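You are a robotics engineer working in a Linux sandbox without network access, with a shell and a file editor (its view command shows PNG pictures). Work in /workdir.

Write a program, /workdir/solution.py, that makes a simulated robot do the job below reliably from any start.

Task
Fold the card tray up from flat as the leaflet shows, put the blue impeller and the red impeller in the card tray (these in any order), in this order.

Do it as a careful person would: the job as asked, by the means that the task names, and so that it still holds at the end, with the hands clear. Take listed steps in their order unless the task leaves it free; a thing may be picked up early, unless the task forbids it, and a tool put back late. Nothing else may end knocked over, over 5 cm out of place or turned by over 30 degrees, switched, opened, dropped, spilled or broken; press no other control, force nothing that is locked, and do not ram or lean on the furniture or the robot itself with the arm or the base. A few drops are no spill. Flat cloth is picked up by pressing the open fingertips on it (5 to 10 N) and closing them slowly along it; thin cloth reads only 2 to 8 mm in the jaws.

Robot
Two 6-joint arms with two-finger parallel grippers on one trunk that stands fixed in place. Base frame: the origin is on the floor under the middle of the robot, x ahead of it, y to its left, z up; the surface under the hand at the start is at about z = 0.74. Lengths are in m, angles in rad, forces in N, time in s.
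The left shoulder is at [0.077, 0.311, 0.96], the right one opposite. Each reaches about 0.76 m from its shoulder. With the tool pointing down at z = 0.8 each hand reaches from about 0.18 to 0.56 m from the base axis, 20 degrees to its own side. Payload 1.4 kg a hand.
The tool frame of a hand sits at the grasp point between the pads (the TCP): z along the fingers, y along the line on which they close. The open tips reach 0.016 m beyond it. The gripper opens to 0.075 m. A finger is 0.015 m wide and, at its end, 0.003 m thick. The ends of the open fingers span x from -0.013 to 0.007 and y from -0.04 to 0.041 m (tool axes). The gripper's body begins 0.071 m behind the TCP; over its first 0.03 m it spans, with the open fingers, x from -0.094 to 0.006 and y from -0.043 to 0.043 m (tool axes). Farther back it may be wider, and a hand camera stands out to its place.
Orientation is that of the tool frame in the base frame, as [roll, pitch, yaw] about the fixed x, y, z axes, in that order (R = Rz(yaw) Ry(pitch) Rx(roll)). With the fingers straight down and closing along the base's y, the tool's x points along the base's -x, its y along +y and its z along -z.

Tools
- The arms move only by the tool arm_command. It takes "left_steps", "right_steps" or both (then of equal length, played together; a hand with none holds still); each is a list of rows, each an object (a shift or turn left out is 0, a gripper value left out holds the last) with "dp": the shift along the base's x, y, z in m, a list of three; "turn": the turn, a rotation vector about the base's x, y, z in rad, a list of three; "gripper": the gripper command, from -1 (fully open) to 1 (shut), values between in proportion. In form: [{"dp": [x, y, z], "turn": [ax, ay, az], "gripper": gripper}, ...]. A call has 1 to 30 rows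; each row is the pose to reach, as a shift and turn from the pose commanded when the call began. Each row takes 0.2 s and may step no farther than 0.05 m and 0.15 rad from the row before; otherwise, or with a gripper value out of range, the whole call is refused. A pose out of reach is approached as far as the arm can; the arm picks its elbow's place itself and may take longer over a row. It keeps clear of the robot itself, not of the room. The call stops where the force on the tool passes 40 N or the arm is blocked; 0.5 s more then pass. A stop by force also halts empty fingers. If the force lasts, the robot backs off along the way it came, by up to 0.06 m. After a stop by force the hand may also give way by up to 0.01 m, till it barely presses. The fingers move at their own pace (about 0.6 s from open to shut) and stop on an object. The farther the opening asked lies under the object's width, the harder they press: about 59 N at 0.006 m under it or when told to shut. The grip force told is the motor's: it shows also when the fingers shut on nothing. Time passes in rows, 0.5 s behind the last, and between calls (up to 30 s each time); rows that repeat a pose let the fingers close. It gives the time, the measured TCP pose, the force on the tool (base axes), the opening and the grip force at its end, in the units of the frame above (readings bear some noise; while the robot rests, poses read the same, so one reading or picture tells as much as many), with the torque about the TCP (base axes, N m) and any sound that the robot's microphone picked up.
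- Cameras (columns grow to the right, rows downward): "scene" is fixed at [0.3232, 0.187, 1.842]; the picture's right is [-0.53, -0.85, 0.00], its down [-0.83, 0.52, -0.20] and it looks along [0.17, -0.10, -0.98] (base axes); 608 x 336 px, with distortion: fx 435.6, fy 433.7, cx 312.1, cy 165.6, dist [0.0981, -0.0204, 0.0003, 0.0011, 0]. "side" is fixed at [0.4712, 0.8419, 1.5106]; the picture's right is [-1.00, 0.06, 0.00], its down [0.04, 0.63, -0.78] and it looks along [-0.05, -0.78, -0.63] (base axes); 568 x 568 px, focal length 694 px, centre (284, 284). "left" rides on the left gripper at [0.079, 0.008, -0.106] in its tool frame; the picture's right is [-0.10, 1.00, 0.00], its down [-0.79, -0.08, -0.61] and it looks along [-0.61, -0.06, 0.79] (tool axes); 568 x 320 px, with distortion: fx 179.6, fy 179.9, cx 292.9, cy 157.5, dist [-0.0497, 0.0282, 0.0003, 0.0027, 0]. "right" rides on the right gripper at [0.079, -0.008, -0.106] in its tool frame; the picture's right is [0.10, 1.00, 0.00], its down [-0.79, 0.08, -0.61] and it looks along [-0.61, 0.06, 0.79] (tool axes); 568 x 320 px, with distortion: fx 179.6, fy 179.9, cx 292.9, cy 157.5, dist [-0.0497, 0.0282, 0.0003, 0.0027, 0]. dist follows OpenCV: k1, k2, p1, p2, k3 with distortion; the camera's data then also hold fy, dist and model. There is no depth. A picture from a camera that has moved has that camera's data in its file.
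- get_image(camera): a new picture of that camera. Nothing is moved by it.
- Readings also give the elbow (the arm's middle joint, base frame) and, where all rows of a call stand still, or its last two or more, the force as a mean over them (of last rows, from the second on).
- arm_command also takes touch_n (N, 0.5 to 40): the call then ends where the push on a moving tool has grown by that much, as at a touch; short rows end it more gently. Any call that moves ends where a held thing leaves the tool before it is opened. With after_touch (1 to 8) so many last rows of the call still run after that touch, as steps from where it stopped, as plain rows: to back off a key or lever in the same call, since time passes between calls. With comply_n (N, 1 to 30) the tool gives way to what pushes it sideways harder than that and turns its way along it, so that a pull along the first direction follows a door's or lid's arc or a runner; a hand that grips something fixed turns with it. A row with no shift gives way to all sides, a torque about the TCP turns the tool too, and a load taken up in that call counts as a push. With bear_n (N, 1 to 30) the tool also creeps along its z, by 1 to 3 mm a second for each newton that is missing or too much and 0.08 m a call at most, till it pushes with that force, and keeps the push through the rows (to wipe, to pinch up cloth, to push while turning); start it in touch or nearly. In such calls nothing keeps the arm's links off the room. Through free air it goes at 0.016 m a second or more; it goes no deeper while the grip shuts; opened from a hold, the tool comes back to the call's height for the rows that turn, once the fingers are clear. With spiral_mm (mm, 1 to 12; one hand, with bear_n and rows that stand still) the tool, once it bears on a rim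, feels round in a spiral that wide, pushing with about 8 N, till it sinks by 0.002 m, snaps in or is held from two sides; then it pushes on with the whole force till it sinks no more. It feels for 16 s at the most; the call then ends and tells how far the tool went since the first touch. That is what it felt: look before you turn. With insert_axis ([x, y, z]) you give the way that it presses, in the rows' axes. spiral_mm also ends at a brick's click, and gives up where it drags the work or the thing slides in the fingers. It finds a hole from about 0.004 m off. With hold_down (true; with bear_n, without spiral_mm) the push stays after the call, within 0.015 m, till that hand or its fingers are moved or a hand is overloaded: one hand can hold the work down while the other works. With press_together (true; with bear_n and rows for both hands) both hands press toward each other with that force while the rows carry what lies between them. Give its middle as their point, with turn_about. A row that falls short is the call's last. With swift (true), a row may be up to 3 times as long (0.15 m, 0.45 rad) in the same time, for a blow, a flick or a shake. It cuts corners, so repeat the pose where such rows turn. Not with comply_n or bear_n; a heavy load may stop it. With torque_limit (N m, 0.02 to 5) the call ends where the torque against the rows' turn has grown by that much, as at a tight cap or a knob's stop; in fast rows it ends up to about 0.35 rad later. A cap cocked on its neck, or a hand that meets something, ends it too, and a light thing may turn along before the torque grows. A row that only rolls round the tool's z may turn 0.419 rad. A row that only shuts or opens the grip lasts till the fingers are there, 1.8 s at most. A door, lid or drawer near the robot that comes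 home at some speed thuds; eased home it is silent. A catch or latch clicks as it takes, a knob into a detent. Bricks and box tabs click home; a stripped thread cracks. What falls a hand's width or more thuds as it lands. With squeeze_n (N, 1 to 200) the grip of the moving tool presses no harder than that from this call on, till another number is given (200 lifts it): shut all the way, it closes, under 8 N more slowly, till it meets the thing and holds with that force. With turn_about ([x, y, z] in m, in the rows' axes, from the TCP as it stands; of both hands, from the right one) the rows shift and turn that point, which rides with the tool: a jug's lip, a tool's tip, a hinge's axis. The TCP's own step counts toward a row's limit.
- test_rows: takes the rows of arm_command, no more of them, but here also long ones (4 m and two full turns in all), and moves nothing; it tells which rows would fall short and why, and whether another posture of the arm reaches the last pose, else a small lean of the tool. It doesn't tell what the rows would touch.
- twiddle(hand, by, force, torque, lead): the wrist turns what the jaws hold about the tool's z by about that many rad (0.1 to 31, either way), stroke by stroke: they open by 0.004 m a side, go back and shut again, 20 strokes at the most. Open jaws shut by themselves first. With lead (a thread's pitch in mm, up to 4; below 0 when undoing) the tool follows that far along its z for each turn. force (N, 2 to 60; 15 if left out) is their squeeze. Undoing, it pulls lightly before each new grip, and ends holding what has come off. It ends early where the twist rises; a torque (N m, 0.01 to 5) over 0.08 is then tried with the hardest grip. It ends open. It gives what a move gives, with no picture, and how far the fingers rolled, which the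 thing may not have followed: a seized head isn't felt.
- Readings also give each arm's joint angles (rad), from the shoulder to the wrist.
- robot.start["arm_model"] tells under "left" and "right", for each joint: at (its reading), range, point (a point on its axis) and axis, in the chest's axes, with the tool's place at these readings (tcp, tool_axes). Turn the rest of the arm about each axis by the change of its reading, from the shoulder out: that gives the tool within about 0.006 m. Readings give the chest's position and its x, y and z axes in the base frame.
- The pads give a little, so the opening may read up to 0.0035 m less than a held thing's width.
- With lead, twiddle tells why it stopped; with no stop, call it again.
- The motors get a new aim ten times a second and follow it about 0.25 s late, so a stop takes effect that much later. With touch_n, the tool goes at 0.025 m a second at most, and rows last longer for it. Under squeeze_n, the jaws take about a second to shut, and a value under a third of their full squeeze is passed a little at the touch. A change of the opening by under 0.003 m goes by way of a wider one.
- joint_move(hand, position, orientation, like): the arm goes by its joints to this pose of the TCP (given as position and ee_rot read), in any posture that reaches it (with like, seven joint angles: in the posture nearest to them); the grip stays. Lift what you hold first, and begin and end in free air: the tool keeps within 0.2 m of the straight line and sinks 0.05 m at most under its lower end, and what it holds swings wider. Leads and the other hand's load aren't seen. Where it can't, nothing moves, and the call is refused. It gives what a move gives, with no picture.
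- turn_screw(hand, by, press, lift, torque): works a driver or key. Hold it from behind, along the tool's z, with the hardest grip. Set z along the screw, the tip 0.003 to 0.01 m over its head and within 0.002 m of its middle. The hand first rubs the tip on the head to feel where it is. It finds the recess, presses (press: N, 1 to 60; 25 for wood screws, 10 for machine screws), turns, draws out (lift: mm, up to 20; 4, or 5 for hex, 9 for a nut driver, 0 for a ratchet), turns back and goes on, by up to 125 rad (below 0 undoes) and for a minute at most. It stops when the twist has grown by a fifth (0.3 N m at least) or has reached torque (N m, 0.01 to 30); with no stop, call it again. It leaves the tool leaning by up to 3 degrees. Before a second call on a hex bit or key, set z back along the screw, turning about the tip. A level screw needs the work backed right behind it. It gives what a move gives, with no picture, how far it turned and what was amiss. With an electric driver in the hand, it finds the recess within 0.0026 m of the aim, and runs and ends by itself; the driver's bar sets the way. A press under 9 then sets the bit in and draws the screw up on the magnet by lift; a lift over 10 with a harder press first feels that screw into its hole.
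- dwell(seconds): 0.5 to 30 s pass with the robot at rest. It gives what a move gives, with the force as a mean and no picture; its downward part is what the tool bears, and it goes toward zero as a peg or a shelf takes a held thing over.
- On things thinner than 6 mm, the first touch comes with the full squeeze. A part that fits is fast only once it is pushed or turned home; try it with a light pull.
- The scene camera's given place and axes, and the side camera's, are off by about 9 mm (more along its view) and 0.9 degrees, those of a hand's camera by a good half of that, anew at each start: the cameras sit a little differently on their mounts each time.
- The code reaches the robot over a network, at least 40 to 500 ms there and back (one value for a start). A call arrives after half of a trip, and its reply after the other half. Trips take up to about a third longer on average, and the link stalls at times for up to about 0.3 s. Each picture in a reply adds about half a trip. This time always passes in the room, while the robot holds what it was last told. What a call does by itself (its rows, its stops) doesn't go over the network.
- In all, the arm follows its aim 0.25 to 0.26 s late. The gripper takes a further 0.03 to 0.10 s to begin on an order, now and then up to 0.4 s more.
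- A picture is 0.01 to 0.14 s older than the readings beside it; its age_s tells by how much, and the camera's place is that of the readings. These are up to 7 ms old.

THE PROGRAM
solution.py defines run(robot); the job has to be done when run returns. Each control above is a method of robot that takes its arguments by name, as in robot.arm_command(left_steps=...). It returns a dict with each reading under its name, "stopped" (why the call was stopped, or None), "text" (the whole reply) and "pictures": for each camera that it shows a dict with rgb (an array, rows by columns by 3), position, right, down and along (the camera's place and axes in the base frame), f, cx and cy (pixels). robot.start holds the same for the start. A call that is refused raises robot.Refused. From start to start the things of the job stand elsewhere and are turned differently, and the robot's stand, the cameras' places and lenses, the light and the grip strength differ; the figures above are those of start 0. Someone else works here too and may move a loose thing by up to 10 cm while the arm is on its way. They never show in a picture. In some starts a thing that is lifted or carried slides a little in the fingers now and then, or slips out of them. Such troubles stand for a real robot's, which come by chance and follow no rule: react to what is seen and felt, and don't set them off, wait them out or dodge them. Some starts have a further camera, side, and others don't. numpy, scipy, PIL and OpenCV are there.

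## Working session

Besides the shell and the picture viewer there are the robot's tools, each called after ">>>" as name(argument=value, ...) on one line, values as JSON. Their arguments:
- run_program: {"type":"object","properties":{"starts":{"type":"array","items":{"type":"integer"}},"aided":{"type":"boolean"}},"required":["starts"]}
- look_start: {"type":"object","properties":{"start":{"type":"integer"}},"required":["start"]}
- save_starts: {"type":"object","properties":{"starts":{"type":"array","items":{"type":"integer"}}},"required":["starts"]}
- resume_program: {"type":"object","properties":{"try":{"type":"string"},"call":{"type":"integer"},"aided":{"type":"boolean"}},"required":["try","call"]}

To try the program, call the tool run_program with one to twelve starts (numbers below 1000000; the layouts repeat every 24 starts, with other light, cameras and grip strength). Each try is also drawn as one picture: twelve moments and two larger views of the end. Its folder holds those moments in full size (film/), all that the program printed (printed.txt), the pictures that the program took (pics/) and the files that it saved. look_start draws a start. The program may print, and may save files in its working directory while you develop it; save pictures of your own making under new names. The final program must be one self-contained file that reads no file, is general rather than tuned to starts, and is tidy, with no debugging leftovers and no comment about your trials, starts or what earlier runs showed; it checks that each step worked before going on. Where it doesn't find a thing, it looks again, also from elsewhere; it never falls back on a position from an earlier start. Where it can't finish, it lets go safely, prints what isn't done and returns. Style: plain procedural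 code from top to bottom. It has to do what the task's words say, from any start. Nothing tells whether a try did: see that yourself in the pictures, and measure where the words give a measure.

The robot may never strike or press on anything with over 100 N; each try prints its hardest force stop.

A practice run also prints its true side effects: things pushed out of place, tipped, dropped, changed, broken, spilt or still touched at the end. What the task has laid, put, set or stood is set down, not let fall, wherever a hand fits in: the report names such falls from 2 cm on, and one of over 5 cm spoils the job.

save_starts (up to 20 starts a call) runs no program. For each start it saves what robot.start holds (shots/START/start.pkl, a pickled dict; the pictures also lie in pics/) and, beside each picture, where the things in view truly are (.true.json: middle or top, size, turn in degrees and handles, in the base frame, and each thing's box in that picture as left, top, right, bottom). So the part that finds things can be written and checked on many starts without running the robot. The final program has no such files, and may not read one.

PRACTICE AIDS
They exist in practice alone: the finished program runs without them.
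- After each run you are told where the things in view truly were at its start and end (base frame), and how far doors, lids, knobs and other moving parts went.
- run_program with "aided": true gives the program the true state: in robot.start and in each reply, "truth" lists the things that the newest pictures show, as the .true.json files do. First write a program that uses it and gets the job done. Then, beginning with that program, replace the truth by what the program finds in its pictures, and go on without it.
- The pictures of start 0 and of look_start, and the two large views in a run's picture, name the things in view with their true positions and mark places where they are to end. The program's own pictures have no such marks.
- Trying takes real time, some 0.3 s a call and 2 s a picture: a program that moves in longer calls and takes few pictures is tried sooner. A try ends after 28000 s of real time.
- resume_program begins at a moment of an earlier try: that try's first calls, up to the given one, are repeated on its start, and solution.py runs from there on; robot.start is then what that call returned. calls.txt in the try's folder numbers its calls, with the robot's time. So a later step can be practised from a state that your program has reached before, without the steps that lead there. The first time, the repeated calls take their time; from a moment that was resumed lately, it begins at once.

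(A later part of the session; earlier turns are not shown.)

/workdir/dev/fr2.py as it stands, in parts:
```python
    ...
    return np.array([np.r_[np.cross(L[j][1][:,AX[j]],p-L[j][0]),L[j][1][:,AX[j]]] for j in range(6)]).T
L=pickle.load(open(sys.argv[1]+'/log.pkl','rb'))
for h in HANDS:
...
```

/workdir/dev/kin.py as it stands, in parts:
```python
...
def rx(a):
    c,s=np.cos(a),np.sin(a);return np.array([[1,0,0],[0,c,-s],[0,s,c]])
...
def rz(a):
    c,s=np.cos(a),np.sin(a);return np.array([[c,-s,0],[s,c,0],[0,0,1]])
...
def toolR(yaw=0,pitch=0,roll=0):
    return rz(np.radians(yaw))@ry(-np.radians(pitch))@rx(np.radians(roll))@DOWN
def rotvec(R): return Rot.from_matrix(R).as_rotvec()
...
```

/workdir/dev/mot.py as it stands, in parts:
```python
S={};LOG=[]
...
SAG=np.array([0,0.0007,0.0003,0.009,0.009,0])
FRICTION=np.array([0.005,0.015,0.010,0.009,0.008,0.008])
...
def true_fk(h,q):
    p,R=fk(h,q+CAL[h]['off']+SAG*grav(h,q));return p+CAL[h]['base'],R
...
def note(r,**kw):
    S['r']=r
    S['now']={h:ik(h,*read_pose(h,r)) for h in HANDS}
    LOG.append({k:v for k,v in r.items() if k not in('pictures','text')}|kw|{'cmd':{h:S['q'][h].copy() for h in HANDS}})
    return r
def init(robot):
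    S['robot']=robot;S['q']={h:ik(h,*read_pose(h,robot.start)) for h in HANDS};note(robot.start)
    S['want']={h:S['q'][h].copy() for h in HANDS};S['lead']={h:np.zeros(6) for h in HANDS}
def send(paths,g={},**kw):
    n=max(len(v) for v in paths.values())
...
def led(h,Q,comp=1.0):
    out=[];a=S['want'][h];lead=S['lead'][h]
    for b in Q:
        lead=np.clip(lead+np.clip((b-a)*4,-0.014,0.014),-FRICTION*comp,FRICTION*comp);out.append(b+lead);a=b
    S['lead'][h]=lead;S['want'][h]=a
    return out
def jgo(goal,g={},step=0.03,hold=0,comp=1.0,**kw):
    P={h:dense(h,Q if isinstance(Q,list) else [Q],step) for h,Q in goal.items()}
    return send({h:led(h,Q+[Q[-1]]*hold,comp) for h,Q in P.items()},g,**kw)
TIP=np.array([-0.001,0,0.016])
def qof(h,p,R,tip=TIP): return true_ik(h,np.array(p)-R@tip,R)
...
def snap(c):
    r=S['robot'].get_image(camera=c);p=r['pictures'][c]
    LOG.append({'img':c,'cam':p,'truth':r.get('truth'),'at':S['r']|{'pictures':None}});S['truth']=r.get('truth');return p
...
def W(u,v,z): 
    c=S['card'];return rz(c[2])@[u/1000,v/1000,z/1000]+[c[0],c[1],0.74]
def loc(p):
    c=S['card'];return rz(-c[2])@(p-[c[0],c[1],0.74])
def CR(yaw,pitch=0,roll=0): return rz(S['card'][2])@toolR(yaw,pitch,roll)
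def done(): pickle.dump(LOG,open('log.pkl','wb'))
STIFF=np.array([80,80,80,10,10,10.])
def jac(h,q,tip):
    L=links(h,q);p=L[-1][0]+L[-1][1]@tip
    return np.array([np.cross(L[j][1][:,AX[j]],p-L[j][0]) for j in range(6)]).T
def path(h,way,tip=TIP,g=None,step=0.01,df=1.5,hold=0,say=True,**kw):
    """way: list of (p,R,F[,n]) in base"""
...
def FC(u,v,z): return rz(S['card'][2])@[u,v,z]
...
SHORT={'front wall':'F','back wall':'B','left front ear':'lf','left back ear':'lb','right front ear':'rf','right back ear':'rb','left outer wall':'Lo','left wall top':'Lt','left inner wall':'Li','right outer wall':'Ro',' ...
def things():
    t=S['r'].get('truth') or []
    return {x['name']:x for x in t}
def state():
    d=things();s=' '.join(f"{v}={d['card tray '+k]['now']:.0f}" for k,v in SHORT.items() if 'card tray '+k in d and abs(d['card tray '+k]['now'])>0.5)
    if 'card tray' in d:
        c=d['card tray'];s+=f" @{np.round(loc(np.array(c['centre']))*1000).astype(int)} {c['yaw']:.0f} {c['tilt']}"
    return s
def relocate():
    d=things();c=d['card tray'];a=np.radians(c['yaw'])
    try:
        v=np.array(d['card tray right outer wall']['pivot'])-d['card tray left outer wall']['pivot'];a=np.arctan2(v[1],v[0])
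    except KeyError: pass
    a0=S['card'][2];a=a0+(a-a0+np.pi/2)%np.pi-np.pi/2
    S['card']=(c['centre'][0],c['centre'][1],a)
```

View /workdir/v/a.png

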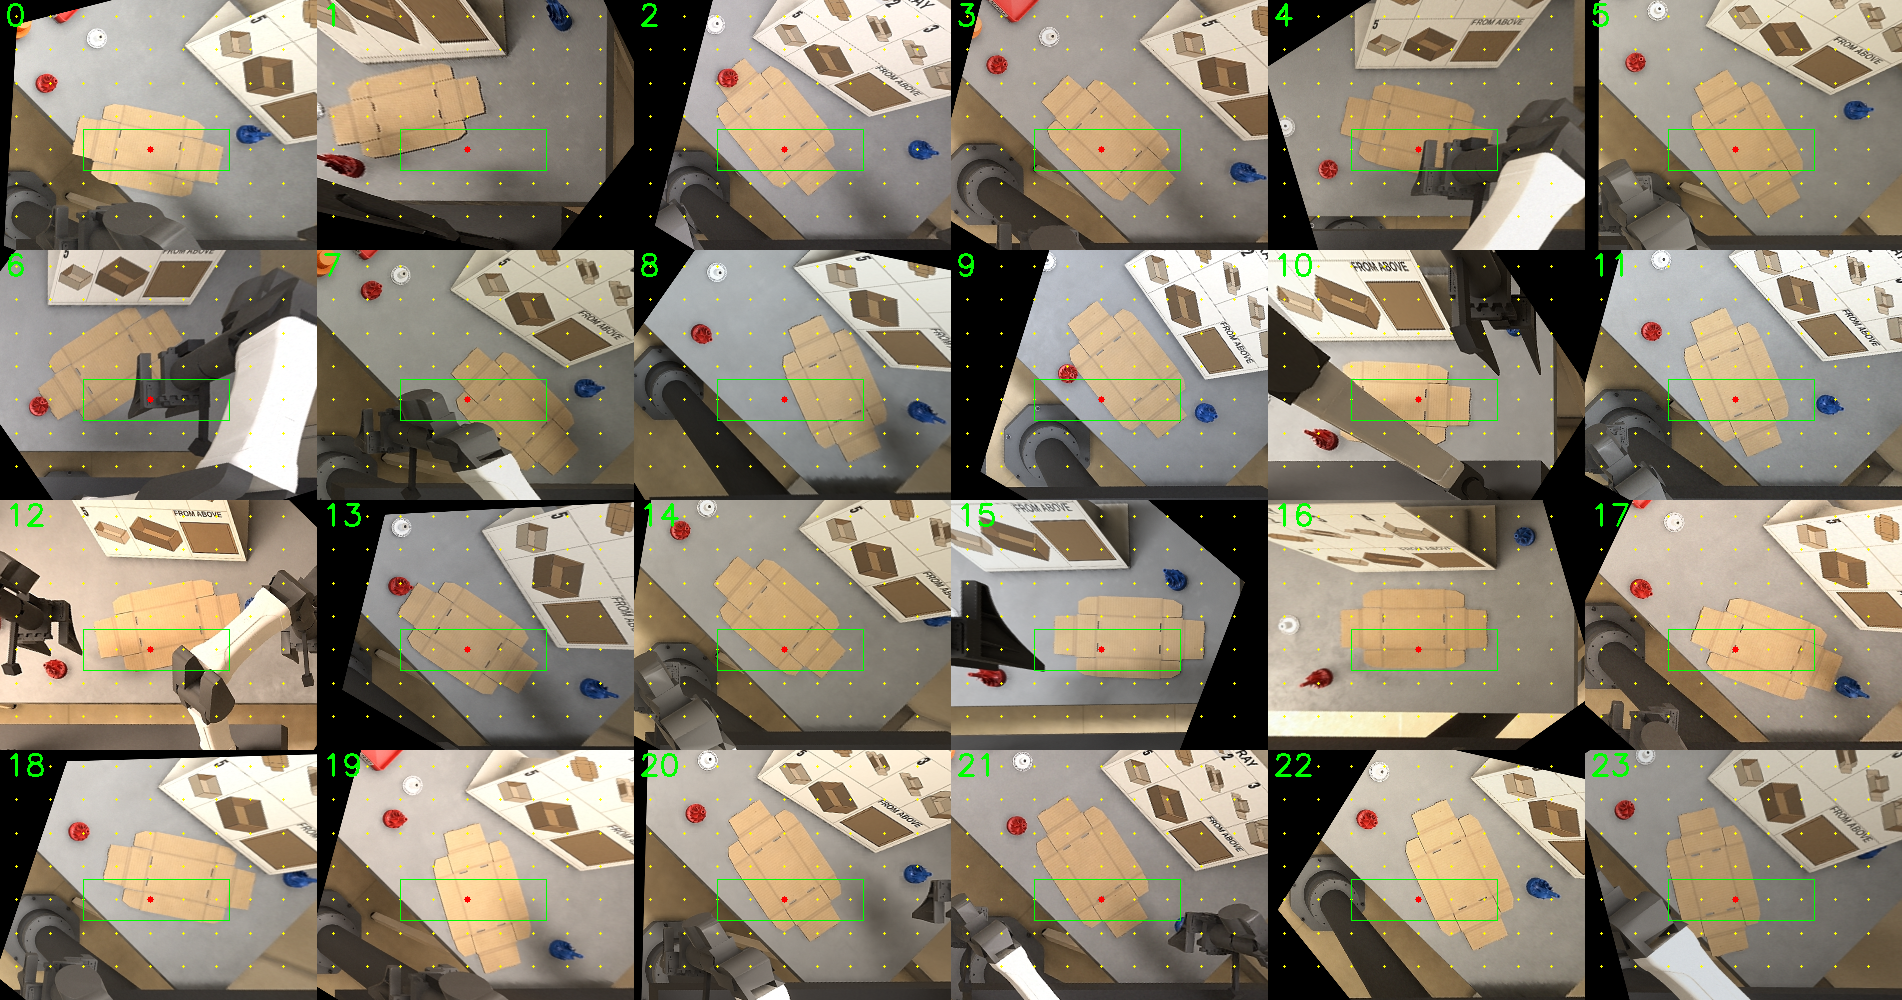

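```bash
cd /workdir/dev; cat >> mot.py <<'E'

def gap(h): return S['r'][h+'_finger_gap']
def gcmd(g): return float(np.clip(1-2*g/0.075,-1,1))
def load(h):
    """force the tool exerts, from joint deflection"""
    J=jac(h,S['now'][h],TIP);w=1/(FRICTION*STIFF)
    return np.linalg.lstsq(J.T*w[:,None],STIFF*(S['q'][h]-S['now'][h]-S['lead'][h])*w,rcond=None)[0]
def at(h,tip=TIP):
    tau=STIFF*(S['q'][h]-S['now'][h]-S['lead'][h])
    p,R=true_fk(h,S['now'][h]-SAG*tau);return p+R@tip,R
def K(p,R,F=Z,tip=TIP,g=None,n=1): return dict(p=np.array(p,float),R=R,F=np.array(F,float),tip=np.array(tip,float),g=g,n=n)
def rows(h,keys,step=0.012,df=4,turn=0.09):
    last=S.setdefault('key',{}).get(h)
    p,R0=true_fk(h,S['want'][h]);F0=last['F'] if last else Z;t0=last['tip'] if last else TIP;g0=S.setdefault('g',{}).get(h,-1)
    Q=[];D=[];G=[]
    for k in keys:
        a=p+R0@k['tip'];b=k['p'];w=rotvec(k['R']@R0.T)
        n=max(k['n'],int(np.ceil(max(np.linalg.norm(b-a)/step,np.linalg.norm(w)/turn,np.linalg.norm(k['F']-F0)/df))))
        if k['g'] is not None:g0=k['g']
        for i in range(1,n+1):
            s=i/n;q=qof(h,a+(b-a)*s,Rot.from_rotvec(w*s).as_matrix()@R0,k['tip']);Q.append(q);G.append(g0)
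            D.append((jac(h,q,t0).T@F0*(1-s)+jac(h,q,k['tip']).T@k['F']*s)*(1/STIFF+SAG))
        R0,F0,t0=k['R'],k['F'],k['tip'];p=b-R0@t0
    S['key'][h]=keys[-1];S['g'][h]=g0
    return [q+d for q,d in zip(led(h,Q),D)],G
def go(h,keys,step=0.012,df=4,turn=0.09,say='',**kw):
    Q,G=rows(h,keys,step,df,turn);r=send({h:Q},{h:G},**kw);k=keys[-1];p,R=at(h,k['tip'])
    print(h[0],'t%.0f'%r['clock'],say,'want',np.round(loc(k['p'])*1000).astype(int),'err',np.round((loc(p)-loc(k['p']))*1000,1),'rot',np.round(np.degrees(rz(-S['card'][2])@rotvec(R@k['R'].T))).astype(int),'F',np.round(rz(-S['card'][2])@load(h)).astype(int),'gap %.1f/%.0f'%(gap(h)*1000,r[h+'_finger_force']),state())
    return r
def fly(h,p,R,tip=TIP,g=None):
    if g is not None:S.setdefault('g',{})[h]=g
    S.setdefault('key',{})[h]=None
    return jgo({h:qof(h,p,R,tip)},{h:g})
def angle(name):
    inv={v:k for k,v in SHORT.items()};return things()['card tray '+inv[name]]['now']
E
cat > e8.py <<'E'
def pivot(h,s,U,P,th0,rho1,sq,N,yaw=180):
    L=58.0;c,sn=np.cos(np.radians(th0)),np.sin(np.radians(th0))
    RR=lambda a:rz(S['card'][2])@rx(s*np.radians(a))@toolR(yaw,P)
    sg=-s*np.sign((rz(-S['card'][2])@RR(0))[1,1])
    tA=lambda g:np.array([-0.001,sg*(g/2000),0.016])
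    X=L*c+1.5*sn;a=min(69-X,30);vA=s*(61.5-a);r0=-3.5 if th0<3 else -1.5
    go(h,[K(W(U,vA,max(18,8)),RR(r0),tip=tA(75),g=-1),K(W(U,vA,8),RR(r0),tip=tA(75))],say='hover')
    go(h,[K(W(U,vA,2),RR(r0),tip=tA(75)),K(W(U,vA,2),RR(r0),FC(0,0,-N),tip=tA(75),n=2)],df=8,say='press')
    go(h,[K(W(U,vA,2),RR(r0),FC(0,0,-N),tip=tA(X+a),g=1,n=2)],squeeze_n=sq,say='shut')
    H=(L*sn-1.5*c-1.5)*np.cos(np.radians(r0))-(X+a)*np.sin(np.radians(r0));keys=[]
    for th in np.arange(th0,110,1.0):
        c,sn=np.cos(np.radians(th)),np.sin(np.radians(th));x=a+L*c+1.5*sn;z=L*sn-1.5*c-1.5;d=np.hypot(x,z)
        rho=np.degrees(np.arctan2(z,x)-np.arcsin(H/d))
        if rho>rho1:break
        if not keys or rho>rl+3.5:keys.append(K(W(U,vA,2),RR(rho),FC(0,0,-N),tip=tA(np.sqrt(d*d-H*H))));rl=rho;tl=th
    half=len(keys)*2//3
    go(h,keys[:half],say='pivot');go(h,keys[half:],say='pivot to %.0f'%tl)
    return RR,tA,vA,rl
def run(robot):
    init(robot);S['card']=(0.452,0.013,np.radians(-89.6))
    try:
        h='right';U=50;P=15;s=-1;name='B'
        fly(h,W(U,-85,60),CR(180,P),g=-1)
        for k in range(6):
            relocate();th0=angle(name);print('== pivot',k,th0)
            RR,tA,vA,rl=pivot(h,s,U,P,th0,30,14 if th0<20 else 10,22)
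            if k in(0,2):snap(h)
            if angle(name)>72:
                v=s*59.5
                go(h,[K(W(U,v,2),RR(17),FC(0,0,-12),tip=tA(3),g=1,n=6)],squeeze_n=30,say='flat');snap(h);snap('side')
                go(h,[K(W(U,v,2),RR(17),Z,tip=tA(3),n=2),K(W(U,s*61.5,25),RR(0),Z,g=gcmd(0.04))],say='free')
                break
            go(h,[K(W(U,vA,6),RR(rl*0.6),Z,tip=tA(75),g=-1,n=2),K(W(U,vA,18),RR(0),Z,tip=tA(75))],df=12,turn=0.14,say='free')
        note(robot.dwell(seconds=5));print(state())
    finally: done()
E
cat kin.py mot.py e8.py > ../solution.py
cat > /tmp/t.py <<'E'
import sys;sys.path.insert(0,'/workdir')
from solution import *
S['card']=(0.452,0.013,np.radians(-89.6))
for a in (0,20,30):
    R=rz(S['card'][2])@rx(-np.radians(a))@toolR(180,15);print(qof('right',W(50,-32,3),R,np.array([0,-0.02,0.016])))
E
python3 /tmp/t.py
```

```text
[0.6314 0.7816 1.6404 0.5463 0.2698 0.9416]
[0.5496 1.0772 1.0841 1.1254 0.4667 1.0259]
[0.517  1.3556 0.5804 1.5276 0.5462 1.0849]
```

```bash
cd /workdir/dev; sed -i 's/U=50;P=15/U=60;P=18/; s/th0,30,14/th0,27,14/' e8.py; cat kin.py mot.py e8.py > ../solution.py; cat > /tmp/show.sh <<'E'
cd /workdir; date; d=$(ls -d runs/* | tail -1); echo $d; cut -c1-170 $d/printed.txt | head -${1:-200}; ls $d/pics | grep png | tr '\n' ' '
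E
chmod +x /tmp/show.sh
```

```text
(no output)
```

>>> run_program(starts=[16], aided=true)

```text
start 16: the program ran to its end; ended at 66 s after 40 calls; force stops 0; side effects: none; picture: runs/011_start16/film.png
truly, at the start (base frame, m): card tray middle [0.452, 0.013, 0.741], turned 90.0 degrees; blue impeller middle [0.731, -0.324, 0.763], turned 85.0 degrees; card tray inside top [0.448, 0.013, 0.743], turned 90.0 degrees; red impeller middle [0.301, 0.288, 0.763], turned 134.0 degrees; card tray right back ear middle [0.362, 0.135, 0.741], turned to 0.0 degrees (shut 90.0, open 0.0); card tray right wall top middle [0.451, 0.173, 0.741], turned to 0.0 degrees (shut 90.0, open 0.0); card tray right outer wall middle [0.451, 0.141, 0.741], turned to 0.0 degrees (shut 90.0, open 0.0); card tray right inner wall middle [0.45, 0.205, 0.741], turned to 0.0 degrees (shut 90.0, open 0.0); card tray back wall middle [0.361, 0.013, 0.741], turned to 0.0 degrees (shut 90.0, open 0.0); card tray right front ear middle [0.54, 0.136, 0.741], turned to 0.0 degrees (shut 90.0, open 0.0); new disc middle [0.46, 0.39, 0.748], turned -82.0 degrees; card tray left back ear middle [0.363, -0.11, 0.741], turned to 0.0 degrees (shut 90.0, open 0.0); card tray front wall middle [0.542, 0.014, 0.741], turned to 0.0 degrees (shut 90.0, open 0.0); card tray left outer wall middle [0.453, -0.114, 0.741], turned to 0.0 degrees (shut 90.0, open 0.0); card tray left wall top middle [0.453, -0.147, 0.741], turned to 0.0 degrees (shut 90.0, open 0.0); card tray left inner wall middle [0.453, -0.178, 0.741], turned to 0.0 degrees (shut 90.0, open 0.0)
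truly, at the end (base frame, m): card tray middle [0.447, 0.012, 0.741], turned 91.0 degrees; blue impeller middle [0.731, -0.324, 0.763], turned 85.0 degrees; card tray inside top [0.443, 0.012, 0.743], turned 91.0 degrees; red impeller middle [0.301, 0.288, 0.763], turned 134.0 degrees; card tray left back ear middle [0.363, -0.111, 0.752], turned to 0.0 degrees (shut 90.0, open 0.0); card tray back wall middle [0.359, 0.011, 0.753], turned to 23.2 degrees (shut 90.0, open 0.0); card tray left outer wall middle [0.45, -0.115, 0.742], turned to 0.3 degrees (shut 90.0, open 0.0); card tray left wall top middle [0.45, -0.147, 0.742], turned to -0.0 degrees (shut 90.0, open 0.0); card tray left inner wall middle [0.451, -0.179, 0.742], turned to -0.0 degrees (shut 90.0, open 0.0); card tray left front ear middle [0.539, -0.108, 0.742], turned to 0.0 degrees (shut 90.0, open 0.0); card tray right back ear middle [0.358, 0.133, 0.752], turned to -0.0 degrees (shut 90.0, open 0.0); card tray front wall middle [0.538, 0.014, 0.742], turned to 0.1 degrees (shut 90.0, open 0.0); card tray right outer wall middle [0.445, 0.14, 0.742], turned to 0.3 degrees (shut 90.0, open 0.0); card tray right wall top middle [0.445, 0.172, 0.742], turned to -0.1 degrees (shut 90.0, open 0.0); card tray right front ear middle [0.535, 0.136, 0.742], turned to 0.0 degrees (shut 90.0, open 0.0); card tray right inner wall middle [0.444, 0.204, 0.742], turned to -0.0 degrees (shut 90.0, open 0.0)
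truly, parts that move: card tray right back ear turns from 90 (shut) to 0 (open) degrees: 0 at the start, 0 to 0 on the way, -0 at the end; card tray right wall top turns from 90 (shut) to 0 (open) degrees: 0 at the start, -0.1 to 0 on the way, -0.1 at the end; card tray right outer wall turns from 90 (shut) to 0 (open) degrees: 0 at the start, 0 to 0.4 on the way, 0.3 at the end; card tray right inner wall turns from 90 (shut) to 0 (open) degrees: 0 at the start, 0 to 0 on the way, -0 at the end; card tray back wall turns from 90 (shut) to 0 (open) degrees: 0 at the start, 0 to 51.1 on the way, 23.2 at the end; card tray right front ear turns from 90 (shut) to 0 (open) degrees: 0 at the start, 0 to 0 on the way, 0 at the end; card tray left back ear turns from 90 (shut) to 0 (open) degrees: 0 at the start, 0 to 0 on the way, 0 at the end; card tray front wall turns from 90 (shut) to 0 (open) degrees: 0 at the start, 0 to 0.1 on the way, 0.1 at the end
] F [  0  -3 -21] gap 68.7/8 B=11 @[ 0 -1  1] 90 0
r t30 pivot want [ 60 -50   2] err [ 3.7 -1.6  2.1] rot [ 0 -2  1] F [  0  -3 -19] gap 66.1/10 B=26 @[ 0 -1  1] 90 0
r t31 pivot to 41 want [ 60 -50   2] err [ 3.5 -5.   1.9] rot [-1 -2  1] F [  0  -1 -19] gap 58.0/6 B=39 @[ 0 -1  1] 90 0
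r t33 free want [ 60 -50  18] err [-0.4  0.5  0.1] rot [0 0 0] F [ 0  0 -1] gap 74.5/0 B=13 @[0 0 2] 91 0
== pivot 3 13.1
r t34 hover want [ 60 -49   8] err [-0.8 -0.2  5.5] rot [1 0 0] F [ 0  0 -1] gap 74.5/0 B=13 @[0 0 2] 91 0
r t36 press want [ 60 -49   2] err [ 1.4 -3.4  0.2] rot [ 0 -1  0] F [  0  -4 -18] gap 74.5/0 B=13 @[0 0 1] 91 0
r t36 shut want [ 60 -49   2] err [ 3.4 -3.1  0.9] rot [ 0 -2  0] F [  0  -3 -21] gap 68.7/10 B=13 @[ 0 -1  1] 91 0
r t38 pivot want [ 60 -49   2] err [ 3.1 -1.7  1.9] rot [ 0 -2  0] F [  0  -2 -19] gap 67.3/9 B=28 @[ 0 -1  1] 91 0
r t40 pivot to 43 want [ 60 -49   2] err [ 2.5 -3.7  2.6] rot [ 0 -2  1] F [  0  -1 -19] gap 59.2/7 B=42 @[ 0 -1  1] 91 0
r t42 free want [ 60 -49  18] err [-0.3  1.3  0.5] rot [0 0 0] F [ 0  0 -1] gap 75.1/0 B=17 @[ 0 -1  2] 91 0
== pivot 4 16.9
r t42 hover want [ 60 -48   8] err [-0.9  2.3  4.7] rot [1 1 0] F [0 0 0] gap 75.1/0 B=17 @[0 0 2] 91 0
r t44 press want [ 60 -48   2] err [ 3.2 -3.5 -0.6] rot [ 0 -1  0] F [  0  -4 -18] gap 75.1/0 B=17 @[0 0 1] 91 0
r t45 shut want [ 60 -48   2] err [ 4.4 -2.6  1. ] rot [ 0 -2  0] F [  0  -3 -21] gap 68.1/13 B=17 @[ 0 -1  1] 91 0
r t47 pivot want [ 60 -48   2] err [ 4.5 -1.4  2. ] rot [ 1 -3  0] F [  0  -3 -18] gap 66.1/10 B=32 @[ 0 -1  1] 91 0
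r t50 pivot to 47 want [ 60 -48   2] err [ 3.7 -8.3  1.2] rot [-2 -2  0] F [  0  -1 -20] gap 53.1/15 B=45 @[ 0 -1  2] 91 0
r t51 free want [ 60 -48  18] err [-0.1  1.  -1. ] rot [0 0 0] F [ 0  0 -1] gap 75.1/0 B=20 @[0 0 2] 91 0
== pivot 5 19.9
r t52 hover want [ 60 -48   8] err [-2.2  2.4  4.6] rot [1 0 0] F [0 0 0] gap 75.1/0 B=20 @[0 0 2] 91 0
r t54 press want [ 60 -48   2] err [-0.5 -1.5  2. ] rot [0 0 0] F [  1  -4 -18] gap 75.1/0 B=20 @[0 0 1] 91 0
r t55 shut want [ 60 -48   2] err [ 2.7 -2.7  0.3] rot [ 0 -1  0] F [  0  -4 -19] gap 69.6/10 B=20 @[ 0 -1  1] 91 0
r t56 pivot want [ 60 -48   2] err [1.5 0.6 2.9] rot [ 1 -2  1] F [  0  -2 -18] gap 66.1/7 B=40 @[ 0 -1  1] 91 0
r t58 pivot to 55 want [ 60 -48   2] err [ 1.4 -9.9  1.1] rot [-1 -1  1] F [  0   0 -18] gap 51.6/15 B=51 @[ 0 -1  2] 91 0
r t60 free want [ 60 -48  18] err [ 1.9 -2.1 -2.6] rot [0 0 0] F [1 0 2] gap 74.5/0 B=23 @[ 1 -1  1] 91 0
B=23 @[ 1 -1  1] 91 0
```

```bash
/tmp/show.sh 22
```

```text
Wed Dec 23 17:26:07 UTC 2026
runs/011_start16
== pivot 0 0.0
r t6 hover want [ 60 -51   8] err [ 1.3 -1.6 -0.9] rot [0 0 0] F [0 0 0] gap 75.1/0  @[0 0 1] 90 0
r t8 press want [ 60 -51   2] err [ 5.7 -4.4 -1. ] rot [-2 -1 -1] F [ -1  -3 -24] gap 74.5/0  @[0 0 1] 90 0
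r t9 shut want [ 60 -51   2] err [ 6.7 -5.3 -0.3] rot [-2 -1 -1] F [ -1  -3 -24] gap 67.6/12  @[ 0 -2  1] 90 0
r t11 pivot want [ 60 -51   2] err [ 5.4 -1.5  2.6] rot [ 0 -3  0] F [ -1  -2 -19] gap 65.8/11 B=18 @[ 0 -2  1] 90 0
r t13 pivot to 35 want [ 60 -51   2] err [ 5.6  6.6 -1.6] rot [ 1 -2  0] F [ -1  -2 -20] gap 43.5/0 B=3 @[ 0 -3  1] 90 0
r t14 free want [ 60 -51  18] err [1.9 2.1 0.8] rot [0 0 0] F [ 0  0 -1] gap 75.1/0 B=3 @[ 0 -4  1] 90 0
== pivot 1 3.2
r t15 hover want [ 60 -50   8] err [-0.   2.8  4.9] rot [1 1 0] F [ 0  0 -1] gap 75.1/0 B=3 @[0 0 1] 90 0
r t17 press want [ 60 -50   2] err [ 4.  -1.8  1.5] rot [ 0 -2  0] F [  0  -4 -20] gap 75.1/0 B=3 @[0 0 1] 90 0
r t18 shut want [ 60 -50   2] err [ 5.7 -2.   1. ] rot [ 0 -2  0] F [ -1  -3 -23] gap 69.6/9 B=4 @[0 0 1] 90 0
r t20 pivot want [ 60 -50   2] err [4.8 0.3 2.2] rot [ 1 -2  0] F [ -1  -3 -19] gap 68.4/11 B=18 @[0 0 1] 90 0
r t23 pivot to 33 want [ 60 -50   2] err [ 4.9 -7.   0.9] rot [-1 -2  1] F [  0  -1 -19] gap 54.2/14 B=30 @[0 0 2] 90 0
r t24 free want [ 60 -50  18] err [0.7 1.6 0.7] rot [0 0 0] F [ 0  0 -1] gap 75.1/0 B=11 @[0 1 1] 90 0
== pivot 2 11.0
r t25 hover want [ 60 -50   8] err [-1.8  2.   6.7] rot [1 0 0] F [ 0  0 -1] gap 75.1/0 B=11 @[0 0 1] 90 0
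r t27 press want [ 60 -50   2] err [ 1.8 -3.2  1.2] rot [ 0 -1  0] F [  0  -4 -18] gap 75.1/0 B=11 @[0 0 1] 90 0
r t28 shut want [ 60 -50   2] err [ 4.3 -2.9  0.8] rot [ 0 -2  0] F [  0  -3 -21] gap 68.7/8 B=11 @[ 0 -1  1] 90 0
r t30 pivot want [ 60 -50   2] err [ 3.7 -1.6  2.1] rot [ 0 -2  1] F [  0  -3 -19] gap 66.1/10 B=26 @[ 0 -1  1] 90 0
r t31 pivot to 41 want [ 60 -50   2] err [ 3.5 -5.   1.9] rot [-1 -2  1] F [  0  -1 -19] gap 58.0/6 B=39 @[ 0 -1  1] 90 0
r t33 free want [ 60 -50  18] err [-0.4  0.5  0.1] rot [0 0 0] F [ 0  0 -1] gap 74.5/0 B=13 @[0 0 2] 91 0
== pivot 3 13.1
000_left.png 000_right.png 000_scene.png 000_side.png 009_right.png 025_right.png 
```

```bash
cd /workdir/dev; tail -5 ../runs/011_start16/calls.txt; cat > e9.py <<'E'
def RRof(s,P,yaw=180): return lambda a:rz(S['card'][2])@rx(s*np.radians(a))@toolR(yaw,P)
def pinch(h,s,U,P,th0,sig,H,yaw=180):
    RR=RRof(s,P,yaw);R=RR(-sig);sg=-s*np.sign((rz(-S['card'][2])@RR(0))[1,1])
    def edge(th):
        c,sn=np.cos(np.radians(th)),np.sin(np.radians(th));return W(U,s*(61.5+58*c+1.5*sn),1.5+58*sn-1.5*c)
    tB=lambda g:np.array([-0.001,-sg*g/2000,0.016])+R.T@(rz(S['card'][2])@rx(-s*np.radians(sig))@[0,0,H/1000])
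    gp=lambda th:H*np.tan(np.radians(90-sig-th))+3/np.cos(np.radians(90-sig-th))
    g0=min(70,gp(th0)+22);out=FC(0,s*0.008,0)
    go(h,[K(edge(th0)+out+[0,0,0.03],R,tip=tB(g0),g=gcmd(g0/1000)),K(edge(th0)+out,R,tip=tB(g0))],say='straddle')
    keys=[K(edge(th0),R,tip=tB(gp(th0)+4),g=gcmd((gp(th0)+4)/1000),n=2)]
    for th in np.linspace(th0,90-sig,7)[1:]: keys.append(K(edge(th),R,FC(0,0,-5),tip=tB(gp(th)),g=gcmd((gp(th)-3)/1000)))
    go(h,keys[:4],say='close',squeeze_n=200);keys[-1]['g']=1;keys[-1]['n']=2;go(h,keys[4:],say='close')
    return np.array([-0.001,0,0.016])+R.T@(rz(S['card'][2])@rx(-s*np.radians(sig))@[0,0,-(58-H)/1000])
def run(robot):
    init(robot);S['card']=(0.452,0.013,np.radians(-89.6))
    try:
        h='right';U=30;P=15;s=-1;name='B';relocate();RR=RRof(s,P);S['g']={h:-1}
        go(h,[K(W(U,-90,50),RR(0))])
        tip=pinch(h,s,U,P,angle(name),20,20);snap(h)
        hinge=lambda:W(U,s*61.5,1.5)
        go(h,[K(hinge(),RR(-20),tip=tip)])
        S['card']=(0.35,-0.04,np.radians(-130))
        go(h,[K(hinge(),RR(-20),tip=tip)],say='slid');snap('side')
        for th,wait in ((90,0),(110,0),(110,6),(130,0),(150,0)):
            go(h,[K(hinge(),RR(th-90),FC(0,0,-6),tip=tip)],say='roll %d'%th)
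            if wait:note(robot.dwell(seconds=wait))
            if th==130:snap(h);snap('side')
            go(h,[K(hinge(),RR(th*0.7-90),FC(0,0,-3),tip=tip)],say='back')
            go(h,[K(hinge(),RR(th*0.7-90),Z,tip=tip,g=gcmd(0.045),n=3)],say='open')
            note(robot.dwell(seconds=3));print(state());relocate();a=angle(name)
            go(h,[K(hinge(),RR(a-90),Z,tip=tip),K(hinge(),RR(a-90),Z,tip=tip,g=1,n=3)],say='grip')
    finally: done()
E
cat kin.py mot.py e9.py > ../solution.py
cat > /tmp/t.py <<'E'
import sys;sys.path.insert(0,'/workdir')
from solution import *
S['card']=(0.35,-0.04,np.radians(-130))
for a in (-35,-20,0,20,40,60):
    R=RRof(-1,15)(a);print(qof('right',W(30,-61.5,1.5),R,np.array([0,0,0.054])))
E
python3 /tmp/t.py
```

```text
36 54.6 s arm_command
37 56.3 s arm_command
38 58.4 s arm_command
39 59.9 s arm_command
40 65.5 s dwell
[ 1.239   0.6415  1.9285  0.516  -0.6001 -0.2566]
[ 1.0996  0.4995  2.0401  0.4007 -0.3349 -0.1312]
[0.8768 0.4227 2.0993 0.3434 0.0547 0.0084]
[0.6521 0.4891 2.0584 0.3785 0.4471 0.1464]
[0.4698 0.6837 1.9141 0.5264 0.8005 0.3167]
[0.3494 0.9864 1.6423 0.8644 1.0919 0.5881]
```

```bash
cd /workdir/dev; cat > mk.py <<'E'
import sys,pickle,glob,numpy as np
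src=open('kin.py').read()+open('mot.py').read()+open(sys.argv[1]).read()
if len(sys.argv)>2:
    L=[l for l in pickle.load(open(glob.glob(f'../runs/{sys.argv[2]}*')[0]+'/log.pkl','rb')) if 'cmd' in l]
    t=float(sys.argv[3]);l=min(L,key=lambda l:abs(l['clock']-t));print('resume at',l['clock'])
    src=src.replace("note(robot.start)\n","note(robot.start)\n    S['q']={%s}\n"%','.join("'%s':np.array(%s)"%(h,[float(x) for x in l['cmd'][h]]) for h in('left','right')))
open('../solution.py','w').write(src)
E
python3 mk.py e9.py 011 65.5; grep -n "S\['q'\]={'left" ../solution.py
```

```text
resume at 65.5
71:    S['q']={'left':np.array([-0.4680940380474748, 0.14729818697786945, 1.5927155555733508, 1.3950209666908755, -0.006310896219647772, 0.4686944959638512]),'right':np.array([0.6481868201943307, 0.601386051498418, 1.8872107283463544, 0.43229303839740435, 0.30269094686247433, 0.9224732107187441])}
```

>>> resume_program(try="011_start16", call=40, aided=true)

```text
start 16: the program ran to its end; ended at 144 s after 36 calls; force stops 0; side effects: none; picture: runs/012_start16/film.png
truly, at the start (base frame, m): card tray middle [0.452, 0.013, 0.741], turned 90.0 degrees; blue impeller middle [0.731, -0.324, 0.763], turned 85.0 degrees; card tray inside top [0.448, 0.013, 0.743], turned 90.0 degrees; red impeller middle [0.301, 0.288, 0.763], turned 134.0 degrees; card tray right back ear middle [0.362, 0.135, 0.741], turned to 0.0 degrees (shut 90.0, open 0.0); card tray right wall top middle [0.451, 0.173, 0.741], turned to 0.0 degrees (shut 90.0, open 0.0); card tray right outer wall middle [0.451, 0.141, 0.741], turned to 0.0 degrees (shut 90.0, open 0.0); card tray right inner wall middle [0.45, 0.205, 0.741], turned to 0.0 degrees (shut 90.0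, open 0.0); card tray back wall middle [0.361, 0.013, 0.741], turned to 0.0 degrees (shut 90.0, open 0.0); card tray right front ear middle [0.54, 0.136, 0.741], turned to 0.0 degrees (shut 90.0, open 0.0); new disc middle [0.46, 0.39, 0.748], turned -82.0 degrees; card tray left back ear middle [0.363, -0.11, 0.741], turned to 0.0 degrees (shut 90.0, open 0.0); card tray front wall middle [0.542, 0.014, 0.741], turned to 0.0 degrees (shut 90.0, open 0.0); card tray left outer wall middle [0.453, -0.114, 0.741], turned to 0.0 degrees (shut 90.0, open 0.0); card tray left wall top middle [0.453, -0.147, 0.741], turned to 0.0 degrees (shut 90.0, open 0.0); card tray left inner wall middle [0.453, -0.178, 0.741], turned to 0.0 degrees (shut 90.0, open 0.0)
truly, at the end (base frame, m): card tray middle [0.331, -0.015, 0.742], turned 47.0 degrees; blue impeller middle [0.731, -0.324, 0.763], turned 85.0 degrees; card tray inside top [0.328, -0.012, 0.743], turned 47.0 degrees; red impeller middle [0.301, 0.288, 0.763], turned 134.0 degrees; card tray back wall middle [0.284, 0.03, 0.77], turned to 83.3 degrees (shut 90.0, open 0.0); card tray left back ear middle [0.199, -0.058, 0.769], turned to -6.3 degrees (shut 90.0, open 0.0); card tray left outer wall middle [0.244, -0.108, 0.742], turned to -0.0 degrees (shut 90.0, open 0.0); card tray right back ear middle [0.365, 0.121, 0.769], turned to -6.3 degrees (shut 90.0, open 0.0); card tray left wall top middle [0.222, -0.131, 0.742], turned to 0.2 degrees (shut 90.0, open 0.0); card tray front wall middle [0.398, -0.077, 0.742], turned to 1.3 degrees (shut 90.0, open 0.0); card tray right outer wall middle [0.418, 0.079, 0.742], turned to 0.1 degrees (shut 90.0, open 0.0); card tray left inner wall middle [0.201, -0.155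, 0.742], turned to 0.2 degrees (shut 90.0, open 0.0); card tray left front ear middle [0.313, -0.165, 0.743], turned to 1.0 degrees (shut 90.0, open 0.0); card tray right wall top middle [0.44, 0.102, 0.742], turned to 0.0 degrees (shut 90.0, open 0.0); card tray right front ear middle [0.48, 0.014, 0.742], turned to 0.6 degrees (shut 90.0, open 0.0); card tray right inner wall middle [0.462, 0.125, 0.742], turned to 0.0 degrees (shut 90.0, open 0.0)
truly, parts that move: card tray right back ear turns from 90 (shut) to 0 (open) degrees: 0 at the start, -17.9 to 0 on the way, -6.3 at the end; card tray right wall top turns from 90 (shut) to 0 (open) degrees: 0 at the start, -0.1 to 0 on the way, 0 at the end; card tray right outer wall turns from 90 (shut) to 0 (open) degrees: 0 at the start, -0.3 to 1 on the way, 0.1 at the end; card tray right inner wall turns from 90 (shut) to 0 (open) degrees: 0 at the start, 0 to 0 on the way, 0 at the end; card tray back wall turns from 90 (shut) to 0 (open) degrees: 0 at the start, 0 to 145.7 on the way, 83.3 at the end; card tray right front ear turns from 90 (shut) to 0 (open) degrees: 0 at the start, 0 to 1.1 on the way, 0.6 at the end; card tray left back ear turns from 90 (shut) to 0 (open) degrees: 0 at the start, -17.9 to 0 on the way, -6.3 at the end; card tray front wall turns from 90 (shut) to 0 (open) degrees: 0 at the start, 0 to 14.5 on the way, 1.3 at the end
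67 lf=1 rf=1 rb=-1 @[-3 -6  1] 51 0
r t98 grip want [ 30 -61   1] err [  1.4 -17.5  10.3] rot [-23   0   1] F [ -2  11 -16] gap 2.0/52 F=1 B=87 lf=1 rf=1 rb=-1 Lo=1 @[-4 -7  3] 50 1
r t101 roll 110 want [ 30 -61   1] err [ 15.4 -12.4  14. ] rot [-22  -2   2] F [ -7 -27 -59] gap 2.0/52 F=1 B=128 lf=1 rf=1 rb=-1 Ro=1 @[ 5 -9  4] 52 2
r t110 back want [ 30 -61   1] err [  3.6 -22.9   8.9] rot [-25  -1   1] F [ -8  -2 -74] gap 2.0/52 F=1 B=100 lf=1 rf=1 rb=-1 Ro=1 @[ -2 -13   1] 50 0
r t111 open want [ 30 -61   1] err [  6.9 -24.3   7.7] rot [-25  -1   1] F [ -7   0 -69] gap 44.7/0 F=1 B=75 lf=1 rf=1 rb=-1 Ro=1 @[ -2 -12   1] 51 0
F=1 B=75 lf=1 rf=1 rb=-1 Ro=1 @[ -2 -12   1] 51 0
r t117 grip want [ 30 -62   1] err [  5.3 -20.6  10. ] rot [-24  -1   1] F [ -6   3 -58] gap 2.0/52 F=1 B=96 rf=1 rb=-1 Lo=1 @[ -2 -10   3] 49 1
r t120 roll 130 want [ 30 -62   1] err [13.5 -5.1 25.2] rot [-21  -2   1] F [-10 -23 -40] gap 2.3/52 F=7 B=140 lf=1 lb=-5 rf=1 rb=-5 @[ 2 -4  9] 52 7
r t122 back want [ 30 -62   1] err [ 10.2 -20.6  13.2] rot [-24  -1   1] F [ -9 -20 -81] gap 2.0/52 F=1 B=111 lf=1 lb=-1 rf=1 rb=-1 @[  3 -12   4] 50 2
r t124 open want [ 30 -62   1] err [  7.8 -22.4  15.7] rot [-24  -1   1] F [-10 -19 -78] gap 45.5/0 F=1 B=82 lf=1 lb=-1 rf=1 rb=-1 @[ 2 -7  1] 50 0
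F=1 B=82 lf=1 lb=-1 rf=1 rb=-1 @[ 2 -7  1] 50 0
r t130 grip want [ 30 -62   1] err [  4.7 -23.8  11.9] rot [-24  -1   1] F [ -8  -7 -75] gap 2.0/52 F=1 B=103 lf=1 lb=-1 rf=1 rb=-1 Lo=1 @[ -1 -14   4] 49 1
STOP stopped in row 14 (right hand): the arm was blocked; the commanded pose is now the measured one
   ** ['the right forearm leant on something, up to 32 N', 'stops so far: 1', 'stopped in row 14 (right hand): the arm was blocked; the commanded pose is now the measured one']
r t134 roll 150 want [ 30 -62   1] err [ 2.4 -0.7 51.1] rot [-20  -3   1] F [-10 -11 -40] gap 3.2/52 F=14 B=146 lf=1 lb=-18 rf=1 rb=-18 Lo=1 @[-4 -2 18] 50 15
   ** ['stops so far: 1']
r t136 back want [ 30 -62   1] err [  3.2 -22.6  54.3] rot [-23  -1  -1] F [-14 -27 -65] gap 2.0/52 F=3 B=111 lf=1 lb=-6 rf=1 rb=-6 @[ -2 -16  29] 47 15
   ** ['stops so far: 1']
r t137 open want [ 30 -62   1] err [ -0.3 -25.5  57.5] rot [-24   0  -1] F [-14 -27 -63] gap 44.9/0 F=1 B=83 lf=1 lb=-6 rf=1 rb=-6 @[ -1 -16   2] 47 0
F=1 B=83 lf=1 lb=-6 rf=1 rb=-6 @[ -1 -16   2] 47 0
   ** ['stops so far: 1']
r t144 grip want [ 30 -61   1] err [ -3.  -28.2  48.1] rot [-24  -1  -1] F [-13 -10 -78] gap 0.0/33 F=1 B=83 lf=1 lb=-6 rf=1 rb=-6 @[0 0 2] 47 0
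```

```bash
/tmp/show.sh 16
```

```text
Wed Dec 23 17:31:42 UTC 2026
runs/012_start16
r t67  want [ 30 -90  50] err [ 2.3 -0.9 -4.8] rot [0 0 0] F [ 1 -1  3] gap 74.5/0 B=23 @[0 0 1] 91 0
r t69 straddle want [  30 -123   23] err [ 1.9 -0.9 -0.3] rot [0 0 0] F [0 0 0] gap 47.6/0 B=23 @[0 0 1] 91 0
r t71 close want [  30 -102   43] err [-1.1  8.   5.4] rot [2 0 0] F [ 0 -1 -5] gap 9.3/8 F=1 B=49 @[3 9 2] 88 0
r t72 close want [ 30 -83  55] err [0.2 0.3 1.7] rot [1 0 0] F [ 0  0 -5] gap 2.3/32 F=1 B=68 @[1 3 2] 89 0
r t74  want [ 30 -62   1] err [-2.1  4.7  4.8] rot [1 0 0] F [ 0  0 -1] gap 2.3/32 F=1 B=67 @[-2  6  3] 89 1
r t76 slid want [ 30 -61   1] err [-4.5  6.7  4.5] rot [2 1 1] F [ 0 -1 -3] gap 2.3/32 F=1 B=66 @[-5  9  3] 49 1
r t78 roll 90 want [ 30 -61   1] err [-4.5  6.2  2.1] rot [2 1 0] F [ 0 -1 -6] gap 2.3/32 F=1 B=87 @[-5  8  1] 49 0
   ** ["right hand out of reach, approached as far as the arm can: row 6 (row 6: the arm would meet the robot's body; short by 0.006 m and 0.105 rad)"]
r t80 back want [ 30 -61   1] err [-3.8  1.6  1.7] rot [-5  0  0] F [ 3 -4 15] gap 2.3/32 F=1 B=67 @[-4  7  1] 49 0
r t81 open want [ 30 -61   1] err [ 0.6 -0.5  1. ] rot [-6  0  0] F [ 2 -3 19] gap 44.9/0 F=1 B=42 @[-4 11  1] 50 0
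F=1 B=42 @[-4 11  1] 50 0
   ** ["right hand out of reach, approached as far as the arm can: row 2 (row 2: the arm would meet the robot's body; short by 0.003 m and 0.07 rad)"]
r t86 grip want [ 30 -61   1] err [  3.1 -16.6  -1.8] rot [-25   0   0] F [  9 -10  66] gap 44.9/0 F=1 B=42 @[0 0 1] 50 0
r t89 roll 110 want [ 30 -61   1] err [ 15.1 -12.3  13.6] rot [-22  -2   2] F [ -7 -27 -59] gap 2.0/52 F=1 B=128 lf=1 rf=1 rb=-1 Ro=1 @[ 4 -8  5] 51 2
r t91 back want [ 30 -61   1] err [  4.  -24.2   8.2] rot [-25  -1   1] F [ -8  -2 -74] gap 2.0/52 F=1 B=100 lf=1 rf=1 rb=-1 Ro=1 @[ -3 -14   1] 49 0
r t92 open want [ 30 -61   1] err [  7.3 -25.1   7. ] rot [-25  -1   1] F [ -7   0 -69] gap 44.7/0 F=1 B=67 lf=1 rf=1 rb=-1 @[-3 -6  1] 51 0
058_right.png 062_side.png 085_right.png 086_side.png 
```

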